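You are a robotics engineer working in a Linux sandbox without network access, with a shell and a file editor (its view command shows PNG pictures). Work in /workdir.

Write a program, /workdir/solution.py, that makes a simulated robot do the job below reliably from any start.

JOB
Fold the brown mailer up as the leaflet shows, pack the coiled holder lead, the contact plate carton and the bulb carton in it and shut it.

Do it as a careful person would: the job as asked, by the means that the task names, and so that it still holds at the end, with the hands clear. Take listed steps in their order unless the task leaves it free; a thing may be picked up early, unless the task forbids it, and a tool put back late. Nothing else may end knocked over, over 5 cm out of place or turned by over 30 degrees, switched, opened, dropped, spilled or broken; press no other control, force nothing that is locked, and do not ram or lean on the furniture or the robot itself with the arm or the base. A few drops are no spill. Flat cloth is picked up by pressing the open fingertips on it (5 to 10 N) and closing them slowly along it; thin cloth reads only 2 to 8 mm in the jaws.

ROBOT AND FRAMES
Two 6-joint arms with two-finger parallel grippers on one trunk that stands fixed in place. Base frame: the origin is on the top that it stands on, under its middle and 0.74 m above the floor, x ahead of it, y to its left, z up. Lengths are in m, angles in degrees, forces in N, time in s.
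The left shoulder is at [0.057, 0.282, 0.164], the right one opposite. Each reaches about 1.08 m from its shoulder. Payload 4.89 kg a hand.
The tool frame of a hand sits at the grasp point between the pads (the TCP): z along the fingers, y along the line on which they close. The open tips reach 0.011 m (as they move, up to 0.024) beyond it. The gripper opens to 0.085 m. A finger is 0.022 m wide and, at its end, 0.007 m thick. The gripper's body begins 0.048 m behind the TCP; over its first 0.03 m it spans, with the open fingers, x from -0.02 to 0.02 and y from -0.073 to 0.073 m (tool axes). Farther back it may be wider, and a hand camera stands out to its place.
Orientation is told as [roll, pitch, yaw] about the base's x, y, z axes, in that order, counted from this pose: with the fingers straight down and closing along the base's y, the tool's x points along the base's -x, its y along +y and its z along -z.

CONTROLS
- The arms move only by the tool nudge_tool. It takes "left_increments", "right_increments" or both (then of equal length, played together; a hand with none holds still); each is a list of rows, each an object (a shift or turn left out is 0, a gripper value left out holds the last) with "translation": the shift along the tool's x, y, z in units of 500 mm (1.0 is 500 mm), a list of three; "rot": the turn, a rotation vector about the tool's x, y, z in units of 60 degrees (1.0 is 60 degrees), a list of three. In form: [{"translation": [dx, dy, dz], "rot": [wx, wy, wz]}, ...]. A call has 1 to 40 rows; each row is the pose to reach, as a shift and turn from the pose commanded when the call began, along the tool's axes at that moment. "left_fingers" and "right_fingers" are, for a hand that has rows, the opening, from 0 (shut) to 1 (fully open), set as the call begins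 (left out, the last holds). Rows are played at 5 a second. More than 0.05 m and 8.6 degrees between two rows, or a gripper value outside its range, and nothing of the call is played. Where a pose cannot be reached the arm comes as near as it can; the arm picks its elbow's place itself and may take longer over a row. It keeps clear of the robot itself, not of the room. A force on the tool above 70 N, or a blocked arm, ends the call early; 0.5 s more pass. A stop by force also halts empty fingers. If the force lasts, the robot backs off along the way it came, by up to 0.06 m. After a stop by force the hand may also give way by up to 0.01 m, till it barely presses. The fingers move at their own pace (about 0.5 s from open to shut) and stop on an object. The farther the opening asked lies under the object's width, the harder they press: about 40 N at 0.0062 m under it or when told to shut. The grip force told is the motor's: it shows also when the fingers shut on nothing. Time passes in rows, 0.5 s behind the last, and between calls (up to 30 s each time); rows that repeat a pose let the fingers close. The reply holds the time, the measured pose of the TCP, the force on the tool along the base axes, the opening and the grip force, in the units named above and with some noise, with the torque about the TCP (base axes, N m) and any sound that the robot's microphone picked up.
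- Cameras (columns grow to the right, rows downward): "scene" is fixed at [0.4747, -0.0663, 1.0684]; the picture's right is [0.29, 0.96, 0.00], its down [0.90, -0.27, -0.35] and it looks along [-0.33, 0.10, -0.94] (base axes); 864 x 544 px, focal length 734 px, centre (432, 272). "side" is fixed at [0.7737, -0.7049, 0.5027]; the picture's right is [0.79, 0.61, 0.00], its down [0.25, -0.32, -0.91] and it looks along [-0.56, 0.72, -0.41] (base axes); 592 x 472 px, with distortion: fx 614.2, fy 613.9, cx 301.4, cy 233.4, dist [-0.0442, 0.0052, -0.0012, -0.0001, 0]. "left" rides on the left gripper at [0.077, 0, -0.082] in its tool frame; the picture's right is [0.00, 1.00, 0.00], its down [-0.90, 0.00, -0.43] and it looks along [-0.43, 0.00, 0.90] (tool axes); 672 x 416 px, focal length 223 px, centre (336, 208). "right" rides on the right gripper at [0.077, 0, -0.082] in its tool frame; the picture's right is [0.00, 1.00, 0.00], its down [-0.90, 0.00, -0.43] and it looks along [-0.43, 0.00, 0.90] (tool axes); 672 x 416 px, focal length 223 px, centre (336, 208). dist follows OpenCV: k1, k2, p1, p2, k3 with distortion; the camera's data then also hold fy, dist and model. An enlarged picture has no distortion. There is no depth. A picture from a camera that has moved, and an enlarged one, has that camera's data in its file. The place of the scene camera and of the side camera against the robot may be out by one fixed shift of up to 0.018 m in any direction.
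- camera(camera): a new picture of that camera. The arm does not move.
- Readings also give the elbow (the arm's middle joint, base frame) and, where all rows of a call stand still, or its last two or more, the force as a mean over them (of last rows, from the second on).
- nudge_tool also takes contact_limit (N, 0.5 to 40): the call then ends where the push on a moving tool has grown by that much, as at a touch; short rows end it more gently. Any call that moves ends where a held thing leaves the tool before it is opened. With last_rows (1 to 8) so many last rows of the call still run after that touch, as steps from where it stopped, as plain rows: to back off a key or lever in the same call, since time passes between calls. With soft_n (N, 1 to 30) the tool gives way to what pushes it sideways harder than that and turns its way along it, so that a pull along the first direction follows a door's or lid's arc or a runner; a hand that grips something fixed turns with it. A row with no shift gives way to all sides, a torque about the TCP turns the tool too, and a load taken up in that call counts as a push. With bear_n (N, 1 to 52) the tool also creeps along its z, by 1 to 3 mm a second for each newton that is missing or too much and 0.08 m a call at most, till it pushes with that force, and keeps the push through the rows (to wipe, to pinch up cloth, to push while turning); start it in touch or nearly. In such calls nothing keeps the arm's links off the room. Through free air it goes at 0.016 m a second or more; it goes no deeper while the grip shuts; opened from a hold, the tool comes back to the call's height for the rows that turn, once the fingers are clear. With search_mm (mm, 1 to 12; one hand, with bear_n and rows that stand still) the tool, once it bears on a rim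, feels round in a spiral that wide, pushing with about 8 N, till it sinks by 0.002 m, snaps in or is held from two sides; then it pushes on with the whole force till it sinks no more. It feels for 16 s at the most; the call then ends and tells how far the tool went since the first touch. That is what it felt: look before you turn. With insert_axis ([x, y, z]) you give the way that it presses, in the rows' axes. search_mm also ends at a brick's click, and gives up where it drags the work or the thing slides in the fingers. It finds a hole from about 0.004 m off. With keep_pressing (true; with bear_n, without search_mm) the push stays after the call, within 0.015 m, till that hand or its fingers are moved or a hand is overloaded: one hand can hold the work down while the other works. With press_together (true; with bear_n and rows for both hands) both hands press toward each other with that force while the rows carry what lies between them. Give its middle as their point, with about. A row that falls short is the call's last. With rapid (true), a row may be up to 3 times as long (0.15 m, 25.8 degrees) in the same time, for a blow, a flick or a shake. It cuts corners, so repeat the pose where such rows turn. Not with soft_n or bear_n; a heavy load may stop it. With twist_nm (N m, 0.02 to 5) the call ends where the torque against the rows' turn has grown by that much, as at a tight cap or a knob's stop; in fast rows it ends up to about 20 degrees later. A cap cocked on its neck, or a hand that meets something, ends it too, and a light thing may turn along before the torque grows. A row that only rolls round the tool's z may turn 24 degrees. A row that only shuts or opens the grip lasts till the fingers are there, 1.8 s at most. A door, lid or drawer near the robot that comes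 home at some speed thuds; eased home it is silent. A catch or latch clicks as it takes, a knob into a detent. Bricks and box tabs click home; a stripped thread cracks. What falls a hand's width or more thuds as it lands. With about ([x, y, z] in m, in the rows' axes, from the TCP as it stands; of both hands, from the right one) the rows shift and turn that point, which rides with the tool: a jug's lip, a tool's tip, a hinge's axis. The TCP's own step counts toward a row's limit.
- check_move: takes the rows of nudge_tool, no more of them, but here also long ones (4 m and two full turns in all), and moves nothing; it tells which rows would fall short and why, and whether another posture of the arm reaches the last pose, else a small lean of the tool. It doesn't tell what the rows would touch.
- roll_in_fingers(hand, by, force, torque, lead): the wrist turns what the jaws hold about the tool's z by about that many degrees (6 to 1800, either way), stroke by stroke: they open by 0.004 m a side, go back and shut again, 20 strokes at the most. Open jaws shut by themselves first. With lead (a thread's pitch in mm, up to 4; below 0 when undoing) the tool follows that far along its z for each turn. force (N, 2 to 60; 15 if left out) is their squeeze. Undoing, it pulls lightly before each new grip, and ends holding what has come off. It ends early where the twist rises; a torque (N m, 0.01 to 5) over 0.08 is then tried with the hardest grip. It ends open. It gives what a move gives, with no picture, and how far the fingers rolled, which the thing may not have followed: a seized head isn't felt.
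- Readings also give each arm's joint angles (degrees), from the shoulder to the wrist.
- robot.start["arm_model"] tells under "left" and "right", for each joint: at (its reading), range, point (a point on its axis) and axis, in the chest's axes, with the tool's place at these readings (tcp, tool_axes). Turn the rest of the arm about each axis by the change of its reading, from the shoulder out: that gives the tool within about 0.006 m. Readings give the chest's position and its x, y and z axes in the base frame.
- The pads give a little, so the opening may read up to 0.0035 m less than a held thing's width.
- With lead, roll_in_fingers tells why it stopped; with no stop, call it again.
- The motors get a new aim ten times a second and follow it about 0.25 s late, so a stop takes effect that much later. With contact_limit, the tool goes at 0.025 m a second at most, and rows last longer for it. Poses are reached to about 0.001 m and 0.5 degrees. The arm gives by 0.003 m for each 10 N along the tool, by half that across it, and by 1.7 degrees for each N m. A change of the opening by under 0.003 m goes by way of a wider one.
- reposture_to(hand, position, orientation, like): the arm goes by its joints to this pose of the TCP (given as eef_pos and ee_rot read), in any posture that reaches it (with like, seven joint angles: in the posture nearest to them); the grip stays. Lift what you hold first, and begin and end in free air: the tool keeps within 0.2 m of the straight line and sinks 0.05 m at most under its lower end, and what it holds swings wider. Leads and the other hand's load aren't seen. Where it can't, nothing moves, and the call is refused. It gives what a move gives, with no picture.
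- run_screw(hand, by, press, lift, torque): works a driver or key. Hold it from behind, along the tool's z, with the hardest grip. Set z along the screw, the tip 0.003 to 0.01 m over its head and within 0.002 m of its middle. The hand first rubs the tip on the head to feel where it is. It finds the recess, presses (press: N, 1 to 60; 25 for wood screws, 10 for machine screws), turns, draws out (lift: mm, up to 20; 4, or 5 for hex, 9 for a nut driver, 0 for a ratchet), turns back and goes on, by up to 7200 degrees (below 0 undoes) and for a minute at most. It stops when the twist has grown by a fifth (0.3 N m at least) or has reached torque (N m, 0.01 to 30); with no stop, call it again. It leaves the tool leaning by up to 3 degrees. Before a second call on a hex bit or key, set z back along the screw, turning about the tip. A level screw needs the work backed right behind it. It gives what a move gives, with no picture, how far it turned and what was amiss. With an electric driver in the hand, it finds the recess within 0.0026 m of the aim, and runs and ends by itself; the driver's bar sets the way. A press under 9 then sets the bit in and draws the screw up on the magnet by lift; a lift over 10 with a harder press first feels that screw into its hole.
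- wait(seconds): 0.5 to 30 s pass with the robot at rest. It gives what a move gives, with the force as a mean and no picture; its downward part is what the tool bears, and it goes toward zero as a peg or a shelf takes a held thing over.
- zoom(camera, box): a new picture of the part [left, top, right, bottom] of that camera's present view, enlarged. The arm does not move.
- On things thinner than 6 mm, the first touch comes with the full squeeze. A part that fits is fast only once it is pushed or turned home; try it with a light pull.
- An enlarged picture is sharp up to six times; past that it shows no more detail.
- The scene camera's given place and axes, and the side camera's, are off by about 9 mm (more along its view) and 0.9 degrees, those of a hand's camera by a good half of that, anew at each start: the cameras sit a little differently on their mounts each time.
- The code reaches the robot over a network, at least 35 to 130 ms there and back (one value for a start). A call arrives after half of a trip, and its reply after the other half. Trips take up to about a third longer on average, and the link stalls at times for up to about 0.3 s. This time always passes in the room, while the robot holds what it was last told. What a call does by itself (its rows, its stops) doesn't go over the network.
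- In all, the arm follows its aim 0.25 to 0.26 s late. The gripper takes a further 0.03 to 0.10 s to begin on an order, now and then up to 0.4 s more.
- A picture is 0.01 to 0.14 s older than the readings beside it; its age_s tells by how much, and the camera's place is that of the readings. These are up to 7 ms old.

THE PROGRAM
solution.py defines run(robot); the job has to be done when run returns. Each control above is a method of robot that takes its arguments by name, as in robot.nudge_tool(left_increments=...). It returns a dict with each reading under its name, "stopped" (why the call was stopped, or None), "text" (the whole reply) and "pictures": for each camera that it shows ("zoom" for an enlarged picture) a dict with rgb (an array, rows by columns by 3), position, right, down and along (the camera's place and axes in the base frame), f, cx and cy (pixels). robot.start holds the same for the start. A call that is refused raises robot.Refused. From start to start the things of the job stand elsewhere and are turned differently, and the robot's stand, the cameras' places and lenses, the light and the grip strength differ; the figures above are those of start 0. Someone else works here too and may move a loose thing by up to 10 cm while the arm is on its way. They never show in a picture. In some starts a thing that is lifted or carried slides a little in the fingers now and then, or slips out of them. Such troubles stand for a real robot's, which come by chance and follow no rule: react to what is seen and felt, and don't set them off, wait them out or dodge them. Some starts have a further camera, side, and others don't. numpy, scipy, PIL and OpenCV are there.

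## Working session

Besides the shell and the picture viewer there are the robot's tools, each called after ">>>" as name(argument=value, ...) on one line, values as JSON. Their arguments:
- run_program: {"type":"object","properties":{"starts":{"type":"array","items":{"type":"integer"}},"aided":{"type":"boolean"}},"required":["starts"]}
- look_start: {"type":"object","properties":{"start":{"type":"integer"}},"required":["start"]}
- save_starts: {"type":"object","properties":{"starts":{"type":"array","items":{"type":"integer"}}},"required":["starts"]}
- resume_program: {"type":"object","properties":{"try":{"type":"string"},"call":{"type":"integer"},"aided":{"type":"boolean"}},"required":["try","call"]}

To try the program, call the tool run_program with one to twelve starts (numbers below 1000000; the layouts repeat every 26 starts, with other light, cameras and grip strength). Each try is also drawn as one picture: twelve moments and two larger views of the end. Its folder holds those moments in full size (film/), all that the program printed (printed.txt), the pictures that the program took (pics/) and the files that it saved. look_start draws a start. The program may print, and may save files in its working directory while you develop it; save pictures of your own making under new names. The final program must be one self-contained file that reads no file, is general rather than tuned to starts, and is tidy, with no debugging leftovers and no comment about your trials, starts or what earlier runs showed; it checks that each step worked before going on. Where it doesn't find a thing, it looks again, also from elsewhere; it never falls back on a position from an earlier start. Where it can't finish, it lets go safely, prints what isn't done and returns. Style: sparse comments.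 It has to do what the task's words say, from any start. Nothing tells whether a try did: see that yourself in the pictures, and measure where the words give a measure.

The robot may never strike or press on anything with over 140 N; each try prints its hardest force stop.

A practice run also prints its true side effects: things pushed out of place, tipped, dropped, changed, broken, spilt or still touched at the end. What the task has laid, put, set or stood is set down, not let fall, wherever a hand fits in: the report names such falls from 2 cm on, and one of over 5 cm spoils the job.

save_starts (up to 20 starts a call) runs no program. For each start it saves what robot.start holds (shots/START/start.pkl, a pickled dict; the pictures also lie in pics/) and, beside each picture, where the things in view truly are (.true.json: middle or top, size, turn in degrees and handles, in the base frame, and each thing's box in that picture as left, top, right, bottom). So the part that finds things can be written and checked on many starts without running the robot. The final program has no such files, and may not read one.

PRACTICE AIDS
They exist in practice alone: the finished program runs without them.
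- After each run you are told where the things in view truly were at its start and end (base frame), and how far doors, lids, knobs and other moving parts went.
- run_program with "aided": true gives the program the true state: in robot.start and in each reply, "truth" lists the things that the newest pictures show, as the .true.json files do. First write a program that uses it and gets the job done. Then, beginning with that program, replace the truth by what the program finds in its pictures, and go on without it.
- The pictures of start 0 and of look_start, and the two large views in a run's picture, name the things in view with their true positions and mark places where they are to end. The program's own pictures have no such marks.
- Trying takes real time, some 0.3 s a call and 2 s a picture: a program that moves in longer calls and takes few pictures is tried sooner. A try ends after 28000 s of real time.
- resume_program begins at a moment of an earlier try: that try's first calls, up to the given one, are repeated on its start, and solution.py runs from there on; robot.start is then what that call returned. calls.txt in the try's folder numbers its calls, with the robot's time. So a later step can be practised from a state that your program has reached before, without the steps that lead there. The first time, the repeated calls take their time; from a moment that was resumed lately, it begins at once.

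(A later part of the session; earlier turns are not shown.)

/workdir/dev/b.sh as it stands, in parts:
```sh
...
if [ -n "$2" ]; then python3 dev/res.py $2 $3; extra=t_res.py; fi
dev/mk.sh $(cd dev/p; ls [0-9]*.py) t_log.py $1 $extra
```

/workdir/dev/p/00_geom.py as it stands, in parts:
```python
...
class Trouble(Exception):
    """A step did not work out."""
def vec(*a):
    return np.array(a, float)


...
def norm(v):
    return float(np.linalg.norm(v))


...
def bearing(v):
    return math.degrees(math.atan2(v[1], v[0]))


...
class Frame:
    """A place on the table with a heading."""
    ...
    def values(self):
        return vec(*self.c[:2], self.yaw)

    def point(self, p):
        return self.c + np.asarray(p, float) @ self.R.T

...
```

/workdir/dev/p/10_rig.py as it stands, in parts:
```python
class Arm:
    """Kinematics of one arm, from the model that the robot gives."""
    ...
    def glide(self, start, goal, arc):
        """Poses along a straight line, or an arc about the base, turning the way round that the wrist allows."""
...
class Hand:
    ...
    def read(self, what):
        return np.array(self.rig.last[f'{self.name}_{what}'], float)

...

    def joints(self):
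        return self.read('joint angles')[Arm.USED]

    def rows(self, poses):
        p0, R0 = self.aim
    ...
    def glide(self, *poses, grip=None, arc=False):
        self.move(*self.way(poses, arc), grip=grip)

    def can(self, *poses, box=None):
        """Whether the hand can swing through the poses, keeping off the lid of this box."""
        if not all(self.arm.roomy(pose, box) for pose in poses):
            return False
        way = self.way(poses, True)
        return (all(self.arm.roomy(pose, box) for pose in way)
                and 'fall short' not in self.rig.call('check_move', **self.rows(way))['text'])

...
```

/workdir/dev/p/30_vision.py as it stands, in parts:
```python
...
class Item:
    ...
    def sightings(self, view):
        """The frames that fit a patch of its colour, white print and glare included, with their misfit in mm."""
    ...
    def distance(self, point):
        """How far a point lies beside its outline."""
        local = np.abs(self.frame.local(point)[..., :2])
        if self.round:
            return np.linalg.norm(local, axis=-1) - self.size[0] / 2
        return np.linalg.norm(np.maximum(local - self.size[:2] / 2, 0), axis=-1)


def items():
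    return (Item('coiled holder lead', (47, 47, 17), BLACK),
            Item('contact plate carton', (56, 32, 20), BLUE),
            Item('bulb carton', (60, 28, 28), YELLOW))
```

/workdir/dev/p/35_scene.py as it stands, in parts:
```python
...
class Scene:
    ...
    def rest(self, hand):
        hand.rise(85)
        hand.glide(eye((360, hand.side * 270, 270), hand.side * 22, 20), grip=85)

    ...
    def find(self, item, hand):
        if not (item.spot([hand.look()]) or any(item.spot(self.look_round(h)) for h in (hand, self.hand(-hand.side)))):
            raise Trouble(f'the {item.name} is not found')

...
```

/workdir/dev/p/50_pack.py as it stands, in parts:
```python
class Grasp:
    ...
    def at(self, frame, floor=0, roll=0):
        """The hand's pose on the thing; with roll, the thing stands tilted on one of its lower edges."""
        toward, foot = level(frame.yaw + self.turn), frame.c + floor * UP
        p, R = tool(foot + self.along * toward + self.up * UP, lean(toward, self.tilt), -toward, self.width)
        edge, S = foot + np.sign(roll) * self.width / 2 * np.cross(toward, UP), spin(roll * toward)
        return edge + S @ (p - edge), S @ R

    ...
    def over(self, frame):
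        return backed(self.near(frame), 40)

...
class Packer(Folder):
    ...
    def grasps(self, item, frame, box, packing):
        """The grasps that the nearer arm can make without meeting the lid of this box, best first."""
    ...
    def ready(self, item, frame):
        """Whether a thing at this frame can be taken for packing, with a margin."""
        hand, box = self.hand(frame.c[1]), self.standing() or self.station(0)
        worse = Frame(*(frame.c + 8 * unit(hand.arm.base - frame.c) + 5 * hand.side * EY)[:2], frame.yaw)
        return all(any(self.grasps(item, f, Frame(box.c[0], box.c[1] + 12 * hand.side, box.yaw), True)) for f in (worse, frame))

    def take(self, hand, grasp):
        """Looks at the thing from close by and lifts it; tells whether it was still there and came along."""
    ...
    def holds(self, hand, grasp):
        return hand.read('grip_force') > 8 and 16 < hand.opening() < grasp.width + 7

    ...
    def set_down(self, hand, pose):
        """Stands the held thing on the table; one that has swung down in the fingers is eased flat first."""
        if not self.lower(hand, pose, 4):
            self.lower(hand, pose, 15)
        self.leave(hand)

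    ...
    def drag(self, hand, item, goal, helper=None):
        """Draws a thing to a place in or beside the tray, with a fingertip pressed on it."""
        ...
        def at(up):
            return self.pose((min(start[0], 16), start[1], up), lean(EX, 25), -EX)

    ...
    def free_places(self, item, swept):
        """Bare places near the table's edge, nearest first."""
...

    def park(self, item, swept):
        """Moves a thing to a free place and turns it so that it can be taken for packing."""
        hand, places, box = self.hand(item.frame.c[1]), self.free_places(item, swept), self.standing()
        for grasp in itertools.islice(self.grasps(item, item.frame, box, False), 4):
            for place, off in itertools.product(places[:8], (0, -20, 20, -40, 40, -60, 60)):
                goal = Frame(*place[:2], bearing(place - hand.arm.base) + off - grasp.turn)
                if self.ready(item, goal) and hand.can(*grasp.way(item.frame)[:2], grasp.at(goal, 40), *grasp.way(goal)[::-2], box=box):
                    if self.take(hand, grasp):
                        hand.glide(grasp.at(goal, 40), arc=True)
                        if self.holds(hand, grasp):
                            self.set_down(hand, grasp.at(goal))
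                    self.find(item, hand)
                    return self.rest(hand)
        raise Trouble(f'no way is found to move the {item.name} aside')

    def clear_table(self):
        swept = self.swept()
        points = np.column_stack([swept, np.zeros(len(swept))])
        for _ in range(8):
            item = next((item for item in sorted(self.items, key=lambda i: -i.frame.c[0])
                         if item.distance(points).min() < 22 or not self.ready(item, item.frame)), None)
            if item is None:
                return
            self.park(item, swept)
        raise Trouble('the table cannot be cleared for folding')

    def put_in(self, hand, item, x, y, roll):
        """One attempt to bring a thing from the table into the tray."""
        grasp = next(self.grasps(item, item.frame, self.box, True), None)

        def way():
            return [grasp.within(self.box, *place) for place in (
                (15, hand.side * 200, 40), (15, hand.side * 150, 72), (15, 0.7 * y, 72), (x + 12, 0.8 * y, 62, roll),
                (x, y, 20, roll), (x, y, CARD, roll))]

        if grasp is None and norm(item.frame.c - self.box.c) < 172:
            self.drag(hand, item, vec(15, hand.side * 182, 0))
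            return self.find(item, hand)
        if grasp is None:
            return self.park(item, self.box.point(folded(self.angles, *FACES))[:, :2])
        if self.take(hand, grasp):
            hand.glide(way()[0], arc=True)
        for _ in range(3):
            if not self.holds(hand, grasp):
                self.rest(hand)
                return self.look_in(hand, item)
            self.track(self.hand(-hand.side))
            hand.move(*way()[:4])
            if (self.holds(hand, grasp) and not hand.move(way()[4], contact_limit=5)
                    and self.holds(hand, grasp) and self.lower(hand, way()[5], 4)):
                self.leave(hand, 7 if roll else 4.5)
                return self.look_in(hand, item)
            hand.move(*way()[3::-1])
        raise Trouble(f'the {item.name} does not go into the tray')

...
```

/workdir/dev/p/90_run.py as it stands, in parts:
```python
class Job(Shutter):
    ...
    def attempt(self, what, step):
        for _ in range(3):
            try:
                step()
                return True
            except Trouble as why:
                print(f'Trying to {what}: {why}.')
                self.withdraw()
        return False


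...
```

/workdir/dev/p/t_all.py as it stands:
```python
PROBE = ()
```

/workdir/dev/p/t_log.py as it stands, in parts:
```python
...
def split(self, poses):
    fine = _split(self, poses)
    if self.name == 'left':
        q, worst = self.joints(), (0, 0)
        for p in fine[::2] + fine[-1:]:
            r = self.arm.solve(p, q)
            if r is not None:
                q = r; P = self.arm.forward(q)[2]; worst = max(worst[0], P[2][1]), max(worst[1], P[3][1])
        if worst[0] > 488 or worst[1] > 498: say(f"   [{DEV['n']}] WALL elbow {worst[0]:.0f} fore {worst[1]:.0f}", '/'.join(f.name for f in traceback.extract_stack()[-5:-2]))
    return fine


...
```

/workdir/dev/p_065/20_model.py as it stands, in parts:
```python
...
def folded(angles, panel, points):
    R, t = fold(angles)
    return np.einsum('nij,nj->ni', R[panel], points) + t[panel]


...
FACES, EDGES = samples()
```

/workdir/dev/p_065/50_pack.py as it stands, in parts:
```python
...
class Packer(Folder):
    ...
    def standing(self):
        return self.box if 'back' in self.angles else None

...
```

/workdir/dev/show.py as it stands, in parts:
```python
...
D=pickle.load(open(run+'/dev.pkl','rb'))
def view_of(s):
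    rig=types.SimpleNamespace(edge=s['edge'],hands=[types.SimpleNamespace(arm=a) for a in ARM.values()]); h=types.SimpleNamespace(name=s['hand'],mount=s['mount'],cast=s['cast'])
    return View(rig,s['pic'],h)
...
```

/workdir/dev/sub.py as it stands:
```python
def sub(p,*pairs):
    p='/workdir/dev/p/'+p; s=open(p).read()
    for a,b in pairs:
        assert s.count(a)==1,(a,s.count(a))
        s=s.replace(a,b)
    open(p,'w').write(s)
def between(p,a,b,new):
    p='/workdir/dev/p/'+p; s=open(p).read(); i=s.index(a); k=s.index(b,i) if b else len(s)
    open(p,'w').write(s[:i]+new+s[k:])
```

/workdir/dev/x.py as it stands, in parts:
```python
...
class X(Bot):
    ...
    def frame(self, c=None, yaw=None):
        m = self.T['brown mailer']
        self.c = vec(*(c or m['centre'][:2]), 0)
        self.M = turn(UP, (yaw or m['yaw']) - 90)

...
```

```bash
cd /workdir; python3 - <<'E'
exec(open('dev/sub.py').read())
sub('10_rig.py', ("""    def joints(self):
        return self.read('joint angles')[Arm.USED]

""", ""))
sub('t_log.py', ("self.joints()", "self.read('joint angles')[Arm.USED]"))
between('50_pack.py', "    def park(self, item, swept):", "    def put_in(", '''    def park(self, item, swept):
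        """Moves a thing to a free place and turns it so that it can be taken for packing; tells whether it found a way."""
        hand, places, box = self.hand(item.frame.c[1]), self.free_places(item, swept), self.standing()
        for grasp in itertools.islice(self.grasps(item, item.frame, box, False), 4):
            for place, off in itertools.product(places[:8], (0, -20, 20, -40, 40, -60, 60)):
                goal = Frame(*place[:2], bearing(place - hand.arm.base) + off - grasp.turn)
                way = *grasp.way(item.frame)[:2], grasp.at(goal, 40), grasp.at(goal), grasp.over(goal)
                if self.ready(item, goal) and hand.can(*way, box=box):
                    if self.take(hand, grasp):
                        hand.glide(grasp.at(goal, 40), arc=True)
                        if self.holds(hand, grasp):
                            self.set_down(hand, grasp.at(goal))
                    self.find(item, hand)
                    self.rest(hand)
                    return True
        return False

    def clear_table(self):
        swept = self.swept()

        def in_way(item):
            return item.distance(np.column_stack([swept, np.zeros(len(swept))])).min() < 22

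        for _ in range(8):
            if not any(self.park(item, swept) for item in sorted(self.items, key=lambda i: -i.frame.c[0])
                       if in_way(item) or not self.ready(item, item.frame)):
                break
        if any(map(in_way, self.items)):
            raise Trouble('the table cannot be cleared for folding')

''')
sub('50_pack.py', ("""        if grasp is None and norm(item.frame.c - self.box.c) < 172:
            self.drag(hand, item, vec(15, hand.side * 182, 0))
            return self.find(item, hand)
        if grasp is None:
            return self.park(item, self.box.point(folded(self.angles, *FACES))[:, :2])
        if self.take""", """        if grasp is None:
            return self.bring_out(hand, item)
        if self.take"""),
("""    def put_in(self, hand, item, x, y, roll):""", """    def bring_out(self, hand, item):
        \"\"\"Moves a thing that cannot be taken for packing where it lies.\"\"\"
        if norm(item.frame.c - self.box.c) < 172:
            self.drag(hand, item, vec(15, hand.side * 182, 0))
            self.find(item, hand)
        elif not self.park(item, self.box.point(folded(self.angles, *FACES))[:, :2]):
            raise Trouble(f'the {item.name} cannot be taken where it lies')

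    def put_in(self, hand, item, x, y, roll):"""))
sub('90_run.py', ("except Trouble as why:\n                print", "except (Trouble, ValueError, cv2.error) as why:\n                print"))
E
dev/final.sh; python3 dev/lint.py; dev/b.sh t_all.py
```

```text
built
never read: ['run']
undefined: []
1414 lines; over 130: [] over 120: 18
built
```

>>> run_program(starts=[1040,2081,3122,4163,5204,6245,7286,8327], aided=true)

```text
start 1040: the program ran to its end; ended at 796 s after 491 calls; force stops 0; side effects: none; picture: runs/076_start1040/film.png
truly, at the start (base frame, m): brown mailer middle [0.179, -0.065, 0.002], turned 122.0 degrees; coiled holder lead middle [0.187, -0.32, 0.009], turned 152.0 degrees; brown mailer inside top [0.176, -0.068, 0.003], turned 122.0 degrees; contact plate carton middle [0.07, 0.237, 0.01], turned 53.0 degrees; bulb carton middle [0.168, 0.298, 0.014], turned -129.0 degrees; brown mailer left front ear middle [0.299, -0.112, 0.002], turned to -0.0 degrees (shut 90.0, open 0.0); brown mailer left inner wall middle [0.27, -0.212, 0.002], turned to -0.0 degrees (shut 90.0, open 0.0); brown mailer left wall top middle [0.254, -0.186, 0.002], turned to -0.0 degrees (shut 90.0, open 0.0); brown mailer left outer wall middle [0.238, -0.16, 0.002], turned to -0.0 degrees (shut 90.0, open 0.0); brown mailer front wall middle [0.246, -0.024, 0.002], turned to 0.0 degrees (shut 90.0, open 0.0)
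truly, at the end (base frame, m): brown mailer middle [0.269, 0.003, 0.002], turned 90.0 degrees; brown mailer right wall top middle [0.269, 0.084, 0.057], turned to 90.4 degrees (shut 90.0, open 0.0); brown mailer left wall top middle [0.269, -0.077, 0.057], turned to 90.2 degrees (shut 90.0, open 0.0); brown mailer right outer wall middle [0.269, 0.087, 0.029], turned to 89.5 degrees (shut 90.0, open 0.0); brown mailer left outer wall middle [0.269, -0.08, 0.029], turned to 89.5 degrees (shut 90.0, open 0.0); brown mailer right inner wall middle [0.269, 0.08, 0.03], turned to 88.9 degrees (shut 90.0, open 0.0); brown mailer right lid wing middle [0.268, 0.074, 0.035], turned to 93.2 degrees (shut 90.0, open 0.0); brown mailer left inner wall middle [0.269, -0.073, 0.03], turned to 89.0 degrees (shut 90.0, open 0.0); brown mailer left lid wing middle [0.268, -0.067, 0.035], turned to 94.0 degrees (shut 90.0, open 0.0); brown mailer front wall middle [0.321, 0.003, 0.029], turned to 89.8 degrees (shut 90.0, open 0.0); brown mailer tuck flap middle [0.318, 0.003, 0.029], turned to 88.3 degrees (shut 90.0, open 0.0); brown mailer lid middle [0.268, 0.003, 0.055], turned to 91.2 degrees (shut 90.0, open 0.0); brown mailer back wall middle [0.218, 0.003, 0.029], turned to 90.6 degrees (shut 90.0, open 0.0)
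truly, parts that move: brown mailer left front ear turns from 90 (shut) to 0 (open) degrees: -0 at the start, -14.1 to 170.8 on the way, 89.6 at the end; brown mailer left inner wall turns from 90 (shut) to 0 (open) degrees: -0 at the start, -0 to 109.4 on the way, 89 at the end; brown mailer left wall top turns from 90 (shut) to 0 (open) degrees: -0 at the start, -0.2 to 93.8 on the way, 90.2 at the end; brown mailer left outer wall turns from 90 (shut) to 0 (open) degrees: -0 at the start, -2.5 to 91 on the way, 89.5 at the end; brown mailer front wall turns from 90 (shut) to 0 (open) degrees: 0 at the start, 0 to 143.2 on the way, 89.8 at the end; brown mailer left back ear turns from 90 (shut) to 0 (open) degrees: 0 at the start, -7.1 to 163.6 on the way, 89.6 at the end; brown mailer left lid wing turns from 90 (shut) to 0 (open) degrees: 0 at the start, -9.1 to 168.9 on the way, 94 at the end; brown mailer back wall turns from 90 (shut) to 0 (open) degrees: -0 at the start, -0 to 140.2 on the way, 90.6 at the end
DONE 487

start 2081: the program ran to its end; ended at 788 s after 442 calls; force stops 0; side effects: none; picture: runs/076_start2081/film.png
truly, at the start (base frame, m): brown mailer middle [0.17, -0.016, 0.002], turned 74.0 degrees; coiled holder lead middle [0.194, -0.362, 0.009], turned 33.0 degrees; brown mailer inside top [0.166, -0.015, 0.003], turned 74.0 degrees; contact plate carton middle [0.072, 0.267, 0.01], turned 50.0 degrees; bulb carton middle [0.176, 0.249, 0.014], turned 115.0 degrees; brown mailer front wall middle [0.245, -0.038, 0.002], turned to 0.0 degrees (shut 90.0, open 0.0); brown mailer right front ear middle [0.272, 0.061, 0.002], turned to -0.0 degrees (shut 90.0, open 0.0); brown mailer left front ear middle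 [0.217, -0.136, 0.002], turned to -0.0 degrees (shut 90.0, open 0.0)
truly, at the end (base frame, m): brown mailer right wall top middle [0.224, 0.082, 0.056], turned to 93.1 degrees (shut 90.0, open 0.0); brown mailer left wall top middle [0.223, -0.078, 0.056], turned to 92.4 degrees (shut 90.0, open 0.0); brown mailer right outer wall middle [0.224, 0.085, 0.029], turned to 89.5 degrees (shut 90.0, open 0.0); brown mailer left outer wall middle [0.223, -0.082, 0.029], turned to 89.5 degrees (shut 90.0, open 0.0); brown mailer right inner wall middle [0.224, 0.078, 0.029], turned to 86.1 degrees (shut 90.0, open 0.0); brown mailer right lid wing middle [0.224, 0.073, 0.035], turned to 92.6 degrees (shut 90.0, open 0.0); brown mailer left inner wall middle [0.223, -0.075, 0.03], turned to 86.9 degrees (shut 90.0, open 0.0); brown mailer left lid wing middle [0.223, -0.069, 0.035], turned to 94.2 degrees (shut 90.0, open 0.0); brown mailer front wall middle [0.276, 0.002, 0.029], turned to 89.0 degrees (shut 90.0, open 0.0); brown mailer tuck flap middle [0.273, 0.002, 0.028], turned to 88.6 degrees (shut 90.0, open 0.0); brown mailer lid middle [0.224, 0.002, 0.054], turned to 91.0 degrees (shut 90.0, open 0.0); brown mailer back wall middle [0.173, 0.002, 0.029], turned to 91.4 degrees (shut 90.0, open 0.0); red banded flat plug middle [0.235, -0.595, 0.008], turned 90.0 degrees; blue banded flat plug middle [0.235, -0.67, 0.008], turned 90.0 degrees
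truly, parts that move: brown mailer front wall turns from 90 (shut) to 0 (open) degrees: 0 at the start, 0 to 143.5 on the way, 89 at the end; brown mailer right front ear turns from 90 (shut) to 0 (open) degrees: -0 at the start, -14.7 to 172 on the way, 89.4 at the end; brown mailer left front ear turns from 90 (shut) to 0 (open) degrees: -0 at the start, -14.7 to 171.3 on the way, 89.5 at the end; brown mailer left inner wall turns from 90 (shut) to 0 (open) degrees: -0 at the start, -0 to 109.7 on the way, 86.9 at the end; brown mailer left wall top turns from 90 (shut) to 0 (open) degrees: -0 at the start, -0 to 94.3 on the way, 92.4 at the end; brown mailer left outer wall turns from 90 (shut) to 0 (open) degrees: -0 at the start, -2.1 to 90.9 on the way, 89.5 at the end; brown mailer left back ear turns from 90 (shut) to 0 (open) degrees: 0 at the start, -7 to 160.6 on the way, 89.4 at the end; brown mailer back wall turns from 90 (shut) to 0 (open) degrees: -0 at the start, -0.1 to 140.1 on the way, 91.4 at the end
DONE 438

start 3122: the program ran to its end; ended at 693 s after 374 calls; force stops 0; side effects: none; picture: runs/076_start3122/film.png
truly, at the start (base frame, m): brown mailer middle [0.246, 0.024, 0.002], turned 99.0 degrees; coiled holder lead middle [0.192, -0.298, 0.009], turned -116.0 degrees; brown mailer inside top [0.242, 0.023, 0.003], turned 99.0 degrees; contact plate carton middle [0.249, 0.278, 0.01], turned 173.0 degrees; bulb carton middle [0.107, 0.242, 0.014], turned -30.0 degrees; brown mailer left front ear middle [0.338, -0.066, 0.002], turned to -0.0 degrees (shut 90.0, open 0.0); brown mailer right front ear middle [0.308, 0.136, 0.002], turned to -0.0 degrees (shut 90.0, open 0.0); brown mailer front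 wall middle [0.324, 0.035, 0.002], turned to 0.0 degrees (shut 90.0, open 0.0); brown mailer right inner wall middle [0.221, 0.194, 0.002], turned to -0.0 degrees (shut 90.0, open 0.0); brown mailer right wall top middle [0.225, 0.164, 0.002], turned to -0.0 degrees (shut 90.0, open 0.0); brown mailer left wall top middle [0.267, -0.117, 0.002], turned to -0.0 degrees (shut 90.0, open 0.0); brown mailer left outer wall middle [0.263, -0.086, 0.002], turned to -0.0 degrees (shut 90.0, open 0.0); brown mailer left inner wall middle [0.272, -0.146, 0.002], turned to -0.0 degrees (shut 90.0, open 0.0); brown mailer right outer wall middle [0.23, 0.133, 0.002], turned to -0.0 degrees (shut 90.0, open 0.0)
truly, at the end (base frame, m): brown mailer middle [0.277, 0.004, 0.002], turned 89.0 degrees; brown mailer right wall top middle [0.278, 0.085, 0.057], turned to 90.4 degrees (shut 90.0, open 0.0); brown mailer left wall top middle [0.276, -0.076, 0.057], turned to 89.4 degrees (shut 90.0, open 0.0); brown mailer right outer wall middle [0.278, 0.088, 0.029], turned to 89.5 degrees (shut 90.0, open 0.0); brown mailer right inner wall middle [0.278, 0.081, 0.03], turned to 88.9 degrees (shut 90.0, open 0.0); brown mailer right lid wing middle [0.277, 0.075, 0.034], turned to 92.4 degrees (shut 90.0, open 0.0); brown mailer left outer wall middle [0.276, -0.079, 0.029], turned to 89.5 degrees (shut 90.0, open 0.0); brown mailer left inner wall middle [0.276, -0.072, 0.03], turned to 89.9 degrees (shut 90.0, open 0.0); brown mailer left lid wing middle [0.275, -0.067, 0.034], turned to 92.9 degrees (shut 90.0, open 0.0); brown mailer lid middle [0.276, 0.004, 0.054], turned to 91.1 degrees (shut 90.0, open 0.0); brown mailer front wall middle [0.329, 0.004, 0.029], turned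 to 89.0 degrees (shut 90.0, open 0.0); brown mailer tuck flap middle [0.326, 0.004, 0.028], turned to 88.4 degrees (shut 90.0, open 0.0); brown mailer back wall middle [0.226, 0.005, 0.029], turned to 91.4 degrees (shut 90.0, open 0.0)
truly, parts that move: brown mailer left front ear turns from 90 (shut) to 0 (open) degrees: -0 at the start, -13.9 to 171.3 on the way, 89.4 at the end; brown mailer right front ear turns from 90 (shut) to 0 (open) degrees: -0 at the start, -13.9 to 170.1 on the way, 89.5 at the end; brown mailer front wall turns from 90 (shut) to 0 (open) degrees: 0 at the start, 0 to 143.1 on the way, 89 at the end; brown mailer right inner wall turns from 90 (shut) to 0 (open) degrees: -0 at the start, -0.1 to 109.2 on the way, 88.9 at the end; brown mailer right wall top turns from 90 (shut) to 0 (open) degrees: -0 at the start, -0.2 to 98.6 on the way, 90.4 at the end; brown mailer left wall top turns from 90 (shut) to 0 (open) degrees: -0 at the start, -0 to 93.4 on the way, 89.4 at the end; brown mailer left outer wall turns from 90 (shut) to 0 (open) degrees: -0 at the start, -2.4 to 90.9 on the way, 89.5 at the end; brown mailer left inner wall turns from 90 (shut) to 0 (open) degrees: -0 at the start, -0 to 113.5 on the way, 89.9 at the end
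DONE 370

start 4163: the program ran to its end; ended at 587 s after 335 calls; force stops 0; side effects: none; picture: runs/076_start4163/film.png
truly, at the start (base frame, m): brown mailer middle [0.197, 0.097, 0.002], turned 111.0 degrees; coiled holder lead middle [0.021, -0.194, 0.009], turned -16.0 degrees; brown mailer inside top [0.193, 0.096, 0.003], turned 111.0 degrees; contact plate carton middle [0.019, 0.272, 0.01], turned -164.0 degrees; bulb carton middle [0.187, 0.36, 0.014], turned -138.0 degrees; brown mailer left front ear middle [0.306, 0.03, 0.002], turned to -0.0 degrees (shut 90.0, open 0.0); brown mailer front wall middle [0.27, 0.125, 0.002], turned to 0.0 degrees (shut 90.0, open 0.0); brown mailer left outer wall middle [0.237, -0.006, 0.002], turned to -0.0 degrees (shut 90.0, open 0.0); brown mailer left wall top middle [0.248, -0.035, 0.002], turned to -0.0 degrees (shut 90.0, open 0.0); brown mailer left inner wall middle [0.258, -0.063, 0.002], turned to -0.0 degrees (shut 90.0, open 0.0); brown mailer right front ear middle [0.233, 0.221, 0.002], turned to -0.0 degrees (shut 90.0, open 0.0); brown mailer left back ear middle [0.161, -0.026, 0.002], turned to 0.0 degrees (shut 90.0, open 0.0); brown mailer right outer wall middle [0.157, 0.201, 0.002], turned to -0.0 degrees (shut 90.0, open 0.0); brown mailer right inner wall middle [0.135, 0.258, 0.002], turned to -0.0 degrees (shut 90.0, open 0.0); brown mailer back wall middle [0.123, 0.069, 0.002], turned to -0.0 degrees (shut 90.0, open 0.0); brown mailer right wall top middle [0.146, 0.23, 0.002], turned to -0.0 degrees (shut 90.0, open 0.0)
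truly, at the end (base frame, m): brown mailer middle [0.22, 0.0, 0.002], turned 90.0 degrees; coiled holder lead middle [0.206, -0.038, 0.012], turned -61.0 degrees; brown mailer inside top [0.216, 0.0, 0.003], turned 90.0 degrees; contact plate carton middle [0.019, 0.272, 0.01], turned -164.0 degrees; bulb carton middle [0.214, 0.334, 0.014], turned -159.0 degrees; brown mailer left wall top middle [0.22, -0.08, 0.056], turned to 92.7 degrees (shut 90.0, open 0.0); brown mailer right wall top middle [0.22, 0.08, 0.056], turned to 94.0 degrees (shut 90.0, open 0.0); brown mailer left outer wall middle [0.22, -0.083, 0.029], turned to 89.5 degrees (shut 90.0, open 0.0); brown mailer right outer wall middle [0.22, 0.084, 0.029], turned to 89.5 degrees (shut 90.0, open 0.0); brown mailer left inner wall middle [0.22, -0.076, 0.03], turned to 86.5 degrees (shut 90.0, open 0.0); brown mailer right inner wall middle [0.22, 0.076, 0.029], turned to 85.2 degrees (shut 90.0, open 0.0); brown mailer left lid wing middle [0.177, -0.07, 0.109], turned to 94.3 degrees (shut 90.0, open 0.0); brown mailer right lid wing middle [0.177, 0.071, 0.109], turned to 93.2 degrees (shut 90.0, open 0.0); brown mailer left back ear middle [0.188, -0.08, 0.03], turned to 89.4 degrees (shut 90.0, open 0.0); brown mailer right back ear middle [0.189, 0.08, 0.03], turned to 89.4 degrees (shut 90.0, open 0.0); brown mailer front wall middle [0.272, 0.0, 0.029], turned to 90.2 degrees (shut 90.0, open 0.0)
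truly, parts that move: brown mailer left front ear turns from 90 (shut) to 0 (open) degrees: -0 at the start, -16.2 to 169.2 on the way, 89.4 at the end; brown mailer front wall turns from 90 (shut) to 0 (open) degrees: 0 at the start, 0 to 143.7 on the way, 90.2 at the end; brown mailer left outer wall turns from 90 (shut) to 0 (open) degrees: -0 at the start, -2.4 to 90.9 on the way, 89.5 at the end; brown mailer left wall top turns from 90 (shut) to 0 (open) degrees: -0 at the start, -0 to 95.1 on the way, 92.7 at the end; brown mailer left inner wall turns from 90 (shut) to 0 (open) degrees: -0 at the start, -0 to 109.2 on the way, 86.5 at the end; brown mailer right front ear turns from 90 (shut) to 0 (open) degrees: -0 at the start, -16.2 to 172 on the way, 89.4 at the end; brown mailer left back ear turns from 90 (shut) to 0 (open) degrees: 0 at the start, -6.9 to 161.4 on the way, 89.4 at the end; brown mailer right outer wall turns from 90 (shut) to 0 (open) degrees: -0 at the start, -0 to 90.8 on the way, 89.5 at the end
TROUBLE 11 call 307 pack:1276/put_in:1238/bring_out:1226
Trying to pack the contact plate carton: the contact plate carton cannot be taken where it lies.
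TROUBLE 11 call 316 pack:1276/put_in:1238/bring_out:1226
Trying to pack the contact plate carton: the contact plate carton cannot be taken where it lies.
TROUBLE 11 call 325 pack:1276/put_in:1238/bring_out:1226
Trying to pack the contact plate carton: the contact plate carton cannot be taken where it lies.
GAVE UP 11

start 5204: the program ran to its end; ended at 860 s after 491 calls; force stops 0; side effects: none; picture: runs/076_start5204/film.png
truly, at the start (base frame, m): brown mailer middle [0.259, -0.023, 0.002], turned 94.0 degrees; coiled holder lead middle [0.03, -0.291, 0.009], turned 111.0 degrees; brown mailer inside top [0.255, -0.023, 0.003], turned 94.0 degrees; contact plate carton middle [0.097, 0.138, 0.01], turned 83.0 degrees; bulb carton middle [0.023, 0.099, 0.014], turned 46.0 degrees; brown mailer left front ear middle [0.344, -0.119, 0.002], turned to -0.0 degrees (shut 90.0, open 0.0); brown mailer right front ear middle [0.329, 0.085, 0.002], turned to -0.0 degrees (shut 90.0, open 0.0); brown mailer left inner wall middle [0.272, -0.194, 0.002], turned to -0.0 degrees (shut 90.0, open 0.0); brown mailer front wall middle [0.338, -0.017, 0.002], turned to 0.0 degrees (shut 90.0, open 0.0); brown mailer left wall top middle [0.27, -0.164, 0.002], turned to -0.0 degrees (shut 90.0, open 0.0); brown mailer left outer wall middle [0.267, -0.133, 0.002], turned to -0.0 degrees (shut 90.0, open 0.0); brown mailer right outer wall middle [0.251, 0.088, 0.002], turned to -0.0 degrees (shut 90.0, open 0.0); brown mailer right wall top middle [0.249, 0.119, 0.002], turned to -0.0 degrees (shut 90.0, open 0.0); brown mailer right inner wall middle [0.246, 0.149, 0.002], turned to -0.0 degrees (shut 90.0, open 0.0)
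truly, at the end (base frame, m): brown mailer left wall top middle [0.268, -0.078, 0.057], turned to 90.4 degrees (shut 90.0, open 0.0); brown mailer right wall top middle [0.264, 0.083, 0.056], turned to 91.2 degrees (shut 90.0, open 0.0); brown mailer left outer wall middle [0.268, -0.081, 0.029], turned to 89.5 degrees (shut 90.0, open 0.0); brown mailer right outer wall middle [0.264, 0.086, 0.029], turned to 89.5 degrees (shut 90.0, open 0.0); brown mailer left inner wall middle [0.268, -0.074, 0.03], turned to 88.8 degrees (shut 90.0, open 0.0); brown mailer right inner wall middle [0.264, 0.079, 0.03], turned to 88.1 degrees (shut 90.0, open 0.0); brown mailer left lid wing middle [0.267, -0.068, 0.034], turned to 93.2 degrees (shut 90.0, open 0.0); brown mailer right lid wing middle [0.264, 0.073, 0.035], turned to 94.6 degrees (shut 90.0, open 0.0); brown mailer front wall middle [0.318, 0.004, 0.029], turned to 89.1 degrees (shut 90.0, open 0.0); brown mailer tuck flap middle [0.315, 0.004, 0.028], turned to 88.4 degrees (shut 90.0, open 0.0); brown mailer lid middle [0.266, 0.002, 0.054], turned to 91.1 degrees (shut 90.0, open 0.0); brown mailer back wall middle [0.215, 0.001, 0.029], turned to 91.4 degrees (shut 90.0, open 0.0)
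truly, parts that move: brown mailer left front ear turns from 90 (shut) to 0 (open) degrees: -0 at the start, -13.3 to 172 on the way, 90 at the end; brown mailer right front ear turns from 90 (shut) to 0 (open) degrees: -0 at the start, -13.3 to 172 on the way, 89.5 at the end; brown mailer left inner wall turns from 90 (shut) to 0 (open) degrees: -0 at the start, -0 to 109.1 on the way, 88.8 at the end; brown mailer front wall turns from 90 (shut) to 0 (open) degrees: 0 at the start, 0 to 142.8 on the way, 89.1 at the end; brown mailer left wall top turns from 90 (shut) to 0 (open) degrees: -0 at the start, -0 to 94.2 on the way, 90.4 at the end; brown mailer left outer wall turns from 90 (shut) to 0 (open) degrees: -0 at the start, -2.5 to 90.9 on the way, 89.5 at the end; brown mailer right outer wall turns from 90 (shut) to 0 (open) degrees: -0 at the start, -0 to 90.9 on the way, 89.5 at the end; brown mailer right wall top turns from 90 (shut) to 0 (open) degrees: -0 at the start, -0 to 98.7 on the way, 91.2 at the end
DONE 487

start 6245: the program ran to its end; ended at 751 s after 401 calls; force stops 0; side effects: none; picture: runs/076_start6245/film.png
truly, at the start (base frame, m): brown mailer middle [0.242, -0.051, 0.002], turned 62.0 degrees; coiled holder lead middle [0.259, -0.324, 0.009], turned 60.0 degrees; brown mailer inside top [0.239, -0.049, 0.003], turned 62.0 degrees; contact plate carton middle [0.009, 0.147, 0.01], turned -115.0 degrees; bulb carton middle [0.169, 0.234, 0.014], turned -176.0 degrees; brown mailer right inner wall middle [0.324, 0.101, 0.002], turned to -0.0 degrees (shut 90.0, open 0.0); brown mailer right front ear middle [0.359, 0.003, 0.002], turned to -0.0 degrees (shut 90.0, open 0.0); brown mailer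 right wall top middle [0.309, 0.074, 0.002], turned to -0.0 degrees (shut 90.0, open 0.0); brown mailer right outer wall middle [0.295, 0.047, 0.002], turned to -0.0 degrees (shut 90.0, open 0.0); brown mailer front wall middle [0.312, -0.088, 0.002], turned to 0.0 degrees (shut 90.0, open 0.0); brown mailer left front ear middle [0.262, -0.178, 0.002], turned to -0.0 degrees (shut 90.0, open 0.0); brown mailer right back ear middle [0.222, 0.076, 0.002], turned to 0.0 degrees (shut 90.0, open 0.0)
truly, at the end (base frame, m): brown mailer middle [0.27, 0.001, 0.002], turned 90.0 degrees; brown mailer right wall top middle [0.269, 0.081, 0.056], turned to 91.5 degrees (shut 90.0, open 0.0); brown mailer left wall top middle [0.271, -0.079, 0.057], turned to 87.7 degrees (shut 90.0, open 0.0); brown mailer right outer wall middle [0.269, 0.085, 0.029], turned to 89.5 degrees (shut 90.0, open 0.0); brown mailer left outer wall middle [0.271, -0.083, 0.029], turned to 89.5 degrees (shut 90.0, open 0.0); brown mailer right inner wall middle [0.269, 0.077, 0.03], turned to 87.7 degrees (shut 90.0, open 0.0); brown mailer right lid wing middle [0.269, 0.071, 0.035], turned to 94.4 degrees (shut 90.0, open 0.0); brown mailer left inner wall middle [0.271, -0.075, 0.03], turned to 91.6 degrees (shut 90.0, open 0.0); brown mailer left lid wing middle [0.27, -0.07, 0.035], turned to 93.0 degrees (shut 90.0, open 0.0); brown mailer front wall middle [0.322, 0.001, 0.029], turned to 89.0 degrees (shut 90.0, open 0.0); brown mailer tuck flap middle [0.319, 0.001, 0.029], turned to 89.1 degrees (shut 90.0, open 0.0); brown mailer lid middle [0.27, 0.001, 0.055], turned to 90.4 degrees (shut 90.0, open 0.0); brown mailer back wall middle [0.219, 0.001, 0.029], turned to 91.4 degrees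 (shut 90.0, open 0.0); red banded flat plug middle [0.285, -0.645, 0.008], turned 90.0 degrees
truly, parts that move: brown mailer right inner wall turns from 90 (shut) to 0 (open) degrees: -0 at the start, -0 to 108.8 on the way, 87.7 at the end; brown mailer right front ear turns from 90 (shut) to 0 (open) degrees: -0 at the start, -14.2 to 172 on the way, 89.4 at the end; brown mailer right wall top turns from 90 (shut) to 0 (open) degrees: -0 at the start, -0 to 98.7 on the way, 91.5 at the end; brown mailer right outer wall turns from 90 (shut) to 0 (open) degrees: -0 at the start, -0 to 90.8 on the way, 89.5 at the end; brown mailer front wall turns from 90 (shut) to 0 (open) degrees: 0 at the start, 0 to 143.2 on the way, 89 at the end; brown mailer left front ear turns from 90 (shut) to 0 (open) degrees: -0 at the start, -14.2 to 169.8 on the way, 89.5 at the end; brown mailer right back ear turns from 90 (shut) to 0 (open) degrees: 0 at the start, -1 to 168.1 on the way, 89.4 at the end; brown mailer left wall top turns from 90 (shut) to 0 (open) degrees: -0 at the start, -1.1 to 90.8 on the way, 87.7 at the end
DONE 397

start 7286: the program ran to its end; ended at 709 s after 404 calls; force stops 0; side effects: none; picture: runs/076_start7286/film.png
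truly, at the start (base frame, m): brown mailer middle [0.195, -0.016, 0.002], turned 119.0 degrees; coiled holder lead middle [0.074, -0.258, 0.009], turned 42.0 degrees; brown mailer inside top [0.192, -0.018, 0.003], turned 119.0 degrees; contact plate carton middle [0.212, 0.272, 0.01], turned 13.0 degrees; bulb carton middle [-0.003, 0.142, 0.014], turned -106.0 degrees; brown mailer left front ear middle [0.313, -0.067, 0.002], turned to -0.0 degrees (shut 90.0, open 0.0); brown mailer left inner wall middle [0.28, -0.165, 0.002], turned to -0.0 degrees (shut 90.0, open 0.0); brown mailer left wall top middle [0.265, -0.139, 0.002], turned to -0.0 degrees (shut 90.0, open 0.0)
truly, at the end (base frame, m): brown mailer middle [0.272, 0.004, 0.002], turned 92.0 degrees; brown mailer right wall top middle [0.27, 0.085, 0.057], turned to 90.9 degrees (shut 90.0, open 0.0); brown mailer left wall top middle [0.274, -0.076, 0.057], turned to 89.9 degrees (shut 90.0, open 0.0); brown mailer right outer wall middle [0.269, 0.088, 0.029], turned to 89.5 degrees (shut 90.0, open 0.0); brown mailer right inner wall middle [0.27, 0.081, 0.03], turned to 88.4 degrees (shut 90.0, open 0.0); brown mailer left outer wall middle [0.274, -0.079, 0.029], turned to 89.5 degrees (shut 90.0, open 0.0); brown mailer right lid wing middle [0.267, 0.075, 0.035], turned to 92.8 degrees (shut 90.0, open 0.0); brown mailer left inner wall middle [0.274, -0.072, 0.03], turned to 89.4 degrees (shut 90.0, open 0.0); brown mailer left lid wing middle [0.271, -0.067, 0.035], turned to 92.9 degrees (shut 90.0, open 0.0); brown mailer front wall middle [0.323, 0.006, 0.029], turned to 91.2 degrees (shut 90.0, open 0.0); brown mailer tuck flap middle [0.32, 0.006, 0.029], turned to 86.8 degrees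 (shut 90.0, open 0.0); brown mailer lid middle [0.27, 0.004, 0.055], turned to 92.7 degrees (shut 90.0, open 0.0); brown mailer back wall middle [0.22, 0.003, 0.029], turned to 89.3 degrees (shut 90.0, open 0.0); red banded flat plug middle [0.285, -0.645, 0.008], turned 90.0 degrees
truly, parts that move: brown mailer left front ear turns from 90 (shut) to 0 (open) degrees: -0 at the start, -13.9 to 172 on the way, 90 at the end; brown mailer left inner wall turns from 90 (shut) to 0 (open) degrees: -0 at the start, -0 to 109.3 on the way, 89.4 at the end; brown mailer left wall top turns from 90 (shut) to 0 (open) degrees: -0 at the start, -0 to 92.8 on the way, 89.9 at the end; brown mailer left outer wall turns from 90 (shut) to 0 (open) degrees: -0 at the start, -2.5 to 91 on the way, 89.5 at the end; brown mailer left back ear turns from 90 (shut) to 0 (open) degrees: 0 at the start, -7.5 to 160.1 on the way, 89.8 at the end; brown mailer left lid wing turns from 90 (shut) to 0 (open) degrees: 0 at the start, -6.1 to 172 on the way, 92.9 at the end; brown mailer front wall turns from 90 (shut) to 0 (open) degrees: 0 at the start, 0 to 143.1 on the way, 91.2 at the end; brown mailer back wall turns from 90 (shut) to 0 (open) degrees: -0 at the start, -0 to 140 on the way, 89.3 at the end
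DONE 400

start 8327: the program ran to its end; ended at 767 s after 438 calls; force stops 0; side effects: none; picture: runs/076_start8327/film.png
truly, at the start (base frame, m): brown mailer middle [0.157, 0.05, 0.002], turned 123.0 degrees; coiled holder lead middle [0.204, -0.221, 0.009], turned 160.0 degrees; brown mailer inside top [0.154, 0.048, 0.003], turned 123.0 degrees; contact plate carton middle [0.258, 0.231, 0.01], turned -82.0 degrees; bulb carton middle [0.103, 0.306, 0.014], turned -99.0 degrees
truly, at the end (base frame, m): brown mailer middle [0.268, 0.005, 0.002], turned 91.0 degrees; brown mailer right wall top middle [0.268, 0.085, 0.056], turned to 91.3 degrees (shut 90.0, open 0.0); brown mailer left wall top middle [0.269, -0.075, 0.057], turned to 89.1 degrees (shut 90.0, open 0.0); brown mailer right outer wall middle [0.268, 0.089, 0.029], turned to 89.5 degrees (shut 90.0, open 0.0); brown mailer left outer wall middle [0.269, -0.079, 0.029], turned to 89.5 degrees (shut 90.0, open 0.0); brown mailer right inner wall middle [0.268, 0.081, 0.03], turned to 88.0 degrees (shut 90.0, open 0.0); brown mailer right lid wing middle [0.267, 0.076, 0.035], turned to 92.4 degrees (shut 90.0, open 0.0); brown mailer left inner wall middle [0.269, -0.071, 0.03], turned to 90.2 degrees (shut 90.0, open 0.0); brown mailer left lid wing middle [0.268, -0.066, 0.035], turned to 92.8 degrees (shut 90.0, open 0.0); brown mailer front wall middle [0.32, 0.005, 0.029], turned to 89.0 degrees (shut 90.0, open 0.0); brown mailer tuck flap middle [0.317, 0.005, 0.029], turned to 88.8 degrees (shut 90.0, open 0.0); brown mailer lid middle [0.268, 0.005, 0.055], turned to 90.7 degrees (shut 90.0, open 0.0); brown mailer back wall middle [0.217, 0.005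, 0.029], turned to 91.4 degrees (shut 90.0, open 0.0); red banded flat plug middle [0.285, -0.595, 0.008], turned 90.0 degrees; red lamp lead middle [0.135, -0.595, 0.004]
truly, parts that move: brown mailer left inner wall turns from 90 (shut) to 0 (open) degrees: -0 at the start, -0 to 117.6 on the way, 90.2 at the end; brown mailer left wall top turns from 90 (shut) to 0 (open) degrees: -0 at the start, -0 to 93 on the way, 89.1 at the end; brown mailer left outer wall turns from 90 (shut) to 0 (open) degrees: -0 at the start, -2.4 to 91 on the way, 89.5 at the end; brown mailer left back ear turns from 90 (shut) to 0 (open) degrees: 0 at the start, -6.3 to 159.4 on the way, 89.6 at the end; brown mailer left front ear turns from 90 (shut) to 0 (open) degrees: -0 at the start, -14 to 172 on the way, 89.8 at the end; brown mailer left lid wing turns from 90 (shut) to 0 (open) degrees: 0 at the start, -9 to 169.7 on the way, 92.8 at the end; brown mailer back wall turns from 90 (shut) to 0 (open) degrees: -0 at the start, -0.1 to 139.2 on the way, 91.4 at the end; brown mailer front wall turns from 90 (shut) to 0 (open) degrees: 0 at the start, 0 to 143.2 on the way, 89 at the end
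DONE 434
```

```bash
cd /workdir; grep -E "spot|==|WALL" runs/076_start4163/log.txt | sed 's/  */ /g' | cut -c1-130 | head -24; grep -c check runs/076_start4163/moves.txt; grep "^check" runs/076_start4163/moves.txt | grep -v "every row" | cut -c1-200 | sort | uniq -c | sort -rn | head -5; for r in runs/076*; do echo $r $(grep -c drag $r/moves.txt) $(grep -c "park/take" $r/moves.txt) $(grep -c TROUBLE $r/log.txt); grep -A14 "== 13" $r/log.txt | grep spot | sed 's/  */ /g; s/.*spot//; s/l1.*local//; s/true.*\]),//' | tr '\n' ' '; echo; done
```

```text
== 0 find the mailer and the things at call 0
 [1] WALL elbow 416 fore 538 look_round/rest/glide
 [19] spot coile r8 [ 21.3 -195.9 0. ] true (array([ 21., -194., 9.]), -16.0)
 [19] spot conta r8 [ 16.3 271.8 16.6] true (array([ 19., 272., 10.]), -164.0)
 [19] spot bulb r8 [184.7 363.3 49.5] true (array([187., 360., 14.]), -138.0)
== 1 make room for the flaps at call 19
 [27] spot bulb l1 [188.7 357.2 40.1] true (array([187., 360., 14.]), -138.0)
 [36] spot bulb l1 [215.1 330.1 20.4] true (array([214., 334., 14.]), -159.0)
 [47] spot coile r1 [ 20.8 -193.1 0. ] true (array([ 21., -194., 9.]), -16.0)
 [56] spot coile r1 [ 215.8 -329. 0. ] true (array([ 215., -329., 9.]), -47.0)
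== 2 raise the front wall at call 67
== 3 raise the back wall at call 112
== 4 fold the first pair of ears at call 126
== 5 close the first side wall at call 150
== 6 fold the second pair of ears at call 179
== 7 close the second side wall at call 207
== 8 bend the first wing at call 235
== 9 bend the second wing at call 249
== 10 pack the coiled holder lead at call 276
 [287] spot coile r1 [ 215.6 -329. 0. ] true (array([ 215., -329., 9.]), -47.0)
 [303] spot coile r1 [206.3 -38.6 0. ] local [-13. -37.2] true (array([206., -38., 12.]), -61.0)
== 11 pack the contact plate carton at call 304
23
      2 check left hand would fall short: row 8, 9 (row 8: the arm would meet the robot's body; short by 0.036 m and 0.0 degrees; no clear posture reaches the last pose from here; it does with the tool turned
      1 check left hand would fall short: row 8, 9 (row 8: the arm would meet the robot's body; short by 0.034 m and 0.0 degrees; no clear posture reaches the last pose from here; it does with the tool turned
runs/076_start1040 0 21 0
 coile  [-12. -36.]  123.0)  conta  [-8.4 42.3]  179.0)  bulb  [-3.5 -1.7]  179.0) 
runs/076_start2081 0 15 0
 coile  [-12.6 -38.3]  20.0)  conta  [-8.4 44.1]  0.0)  bulb  [-5.9 -2.3]  180.0) 
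runs/076_start3122 0 5 0
 coile  [-16.3 -37.3]  -146.0)  conta  [-9.3 43.1]  179.0)  bulb  [-5.4 3.9]  0.0) 
runs/076_start4163 0 10 3

runs/076_start5204 0 21 0
 coile l1 None  34.0)  coile l4 None  34.0)  coile r4 [255.7 -36.5 0. ] local [-11.5 -38.1]  34.0)  conta l1 None  -2.0)  conta l4 [259.1 46.5 -2.8] local [-8.3 45. ]  -2.0)  bulb  [-8.5 -2.3]  0.0) 
runs/076_start6245 0 5 0
 coile l1 None  46.0)  coile l4 None  46.0)  coile r4 [257.2 -38.3 0. ] local [-12.2 -38.3]  46.0)  conta l1 None  -179.0)  conta l4 [259.3 43.2 1. ] local [-9.5 43.1]  -179.0)  bulb  [-6.5 -5.3]  -180.0) 
runs/076_start7286 0 10 0
 coile  [-12. -36.8]  -6.0)  conta  [-8.7 46.9]  1.0)  bulb  [-5.5 6.1]  0.0) 
runs/076_start8327 9 15 0
 coile  [-12.3 -36. ]  141.0)  conta  [-7.5 48.9]  2.0)  bulb  [-4.3 6.8]  0.0)  conta  [-8.1 42.1]  2.0) 
```

```bash
cd /workdir; cat > dev/crop.py <<'E'
"""crop.py RUN:n[:l,t,r,b] .. : picture and colour classes"""
import sys
args=sys.argv[1:]; ims=[]
for a in args:
    a=a.split(':'); sys.argv=['x',a[0]]
    exec(open('/workdir/dev/show.py').read().split("if __name__")[0])
    l,t,r,b=map(int,a[2].split(',')) if len(a)>2 else (250,120,420,240)
    for s in D['shots']:
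        if s['n']==int(a[1]):
            v=view_of(s); rgb=s['pic']['rgb'][:,:,::-1]
            c=v.colours; m=np.zeros_like(rgb); m[v.white]=(255,255,255); m[c==1]=(90,90,90); m[c==2]=(255,0,0); m[c==3]=(0,255,255)
            ims.append(np.hstack([cv2.resize(p[t:b,l:r],(510,510*(b-t)//(r-l)),interpolation=cv2.INTER_NEAREST) for p in (rgb,m)]))
            print(s['n'],[(i.name[:5],[(round(e,1),f.values().round(1)) for e,f in i.sightings(v)]) for i in items()])
cv2.imwrite('/tmp/a.png',np.vstack(ims))
E
a=$(grep "coile l1 None" runs/076_start5204/log.txt | grep -o "[0-9]*\]" | head -1 | tr -d ']'); b=$(grep "coile l1 None" runs/076_start6245/log.txt | grep -o "[0-9]*\]" | head -1 | tr -d ']'); python3 dev/crop.py 076_start5204:$a 076_start6245:$b
```

```text
425 [('coile', []), ('conta', [(1.1, array([259.3,  47.9,  -1.1]))]), ('bulb ', [(1.7, array([262.7,   3.3, 177.7]))])]
336 [('coile', []), ('conta', [(2.8, array([260.2,  42.2, 181.3]))]), ('bulb ', [(1.6, array([265. ,  -2.2,   2.3]))])]
```

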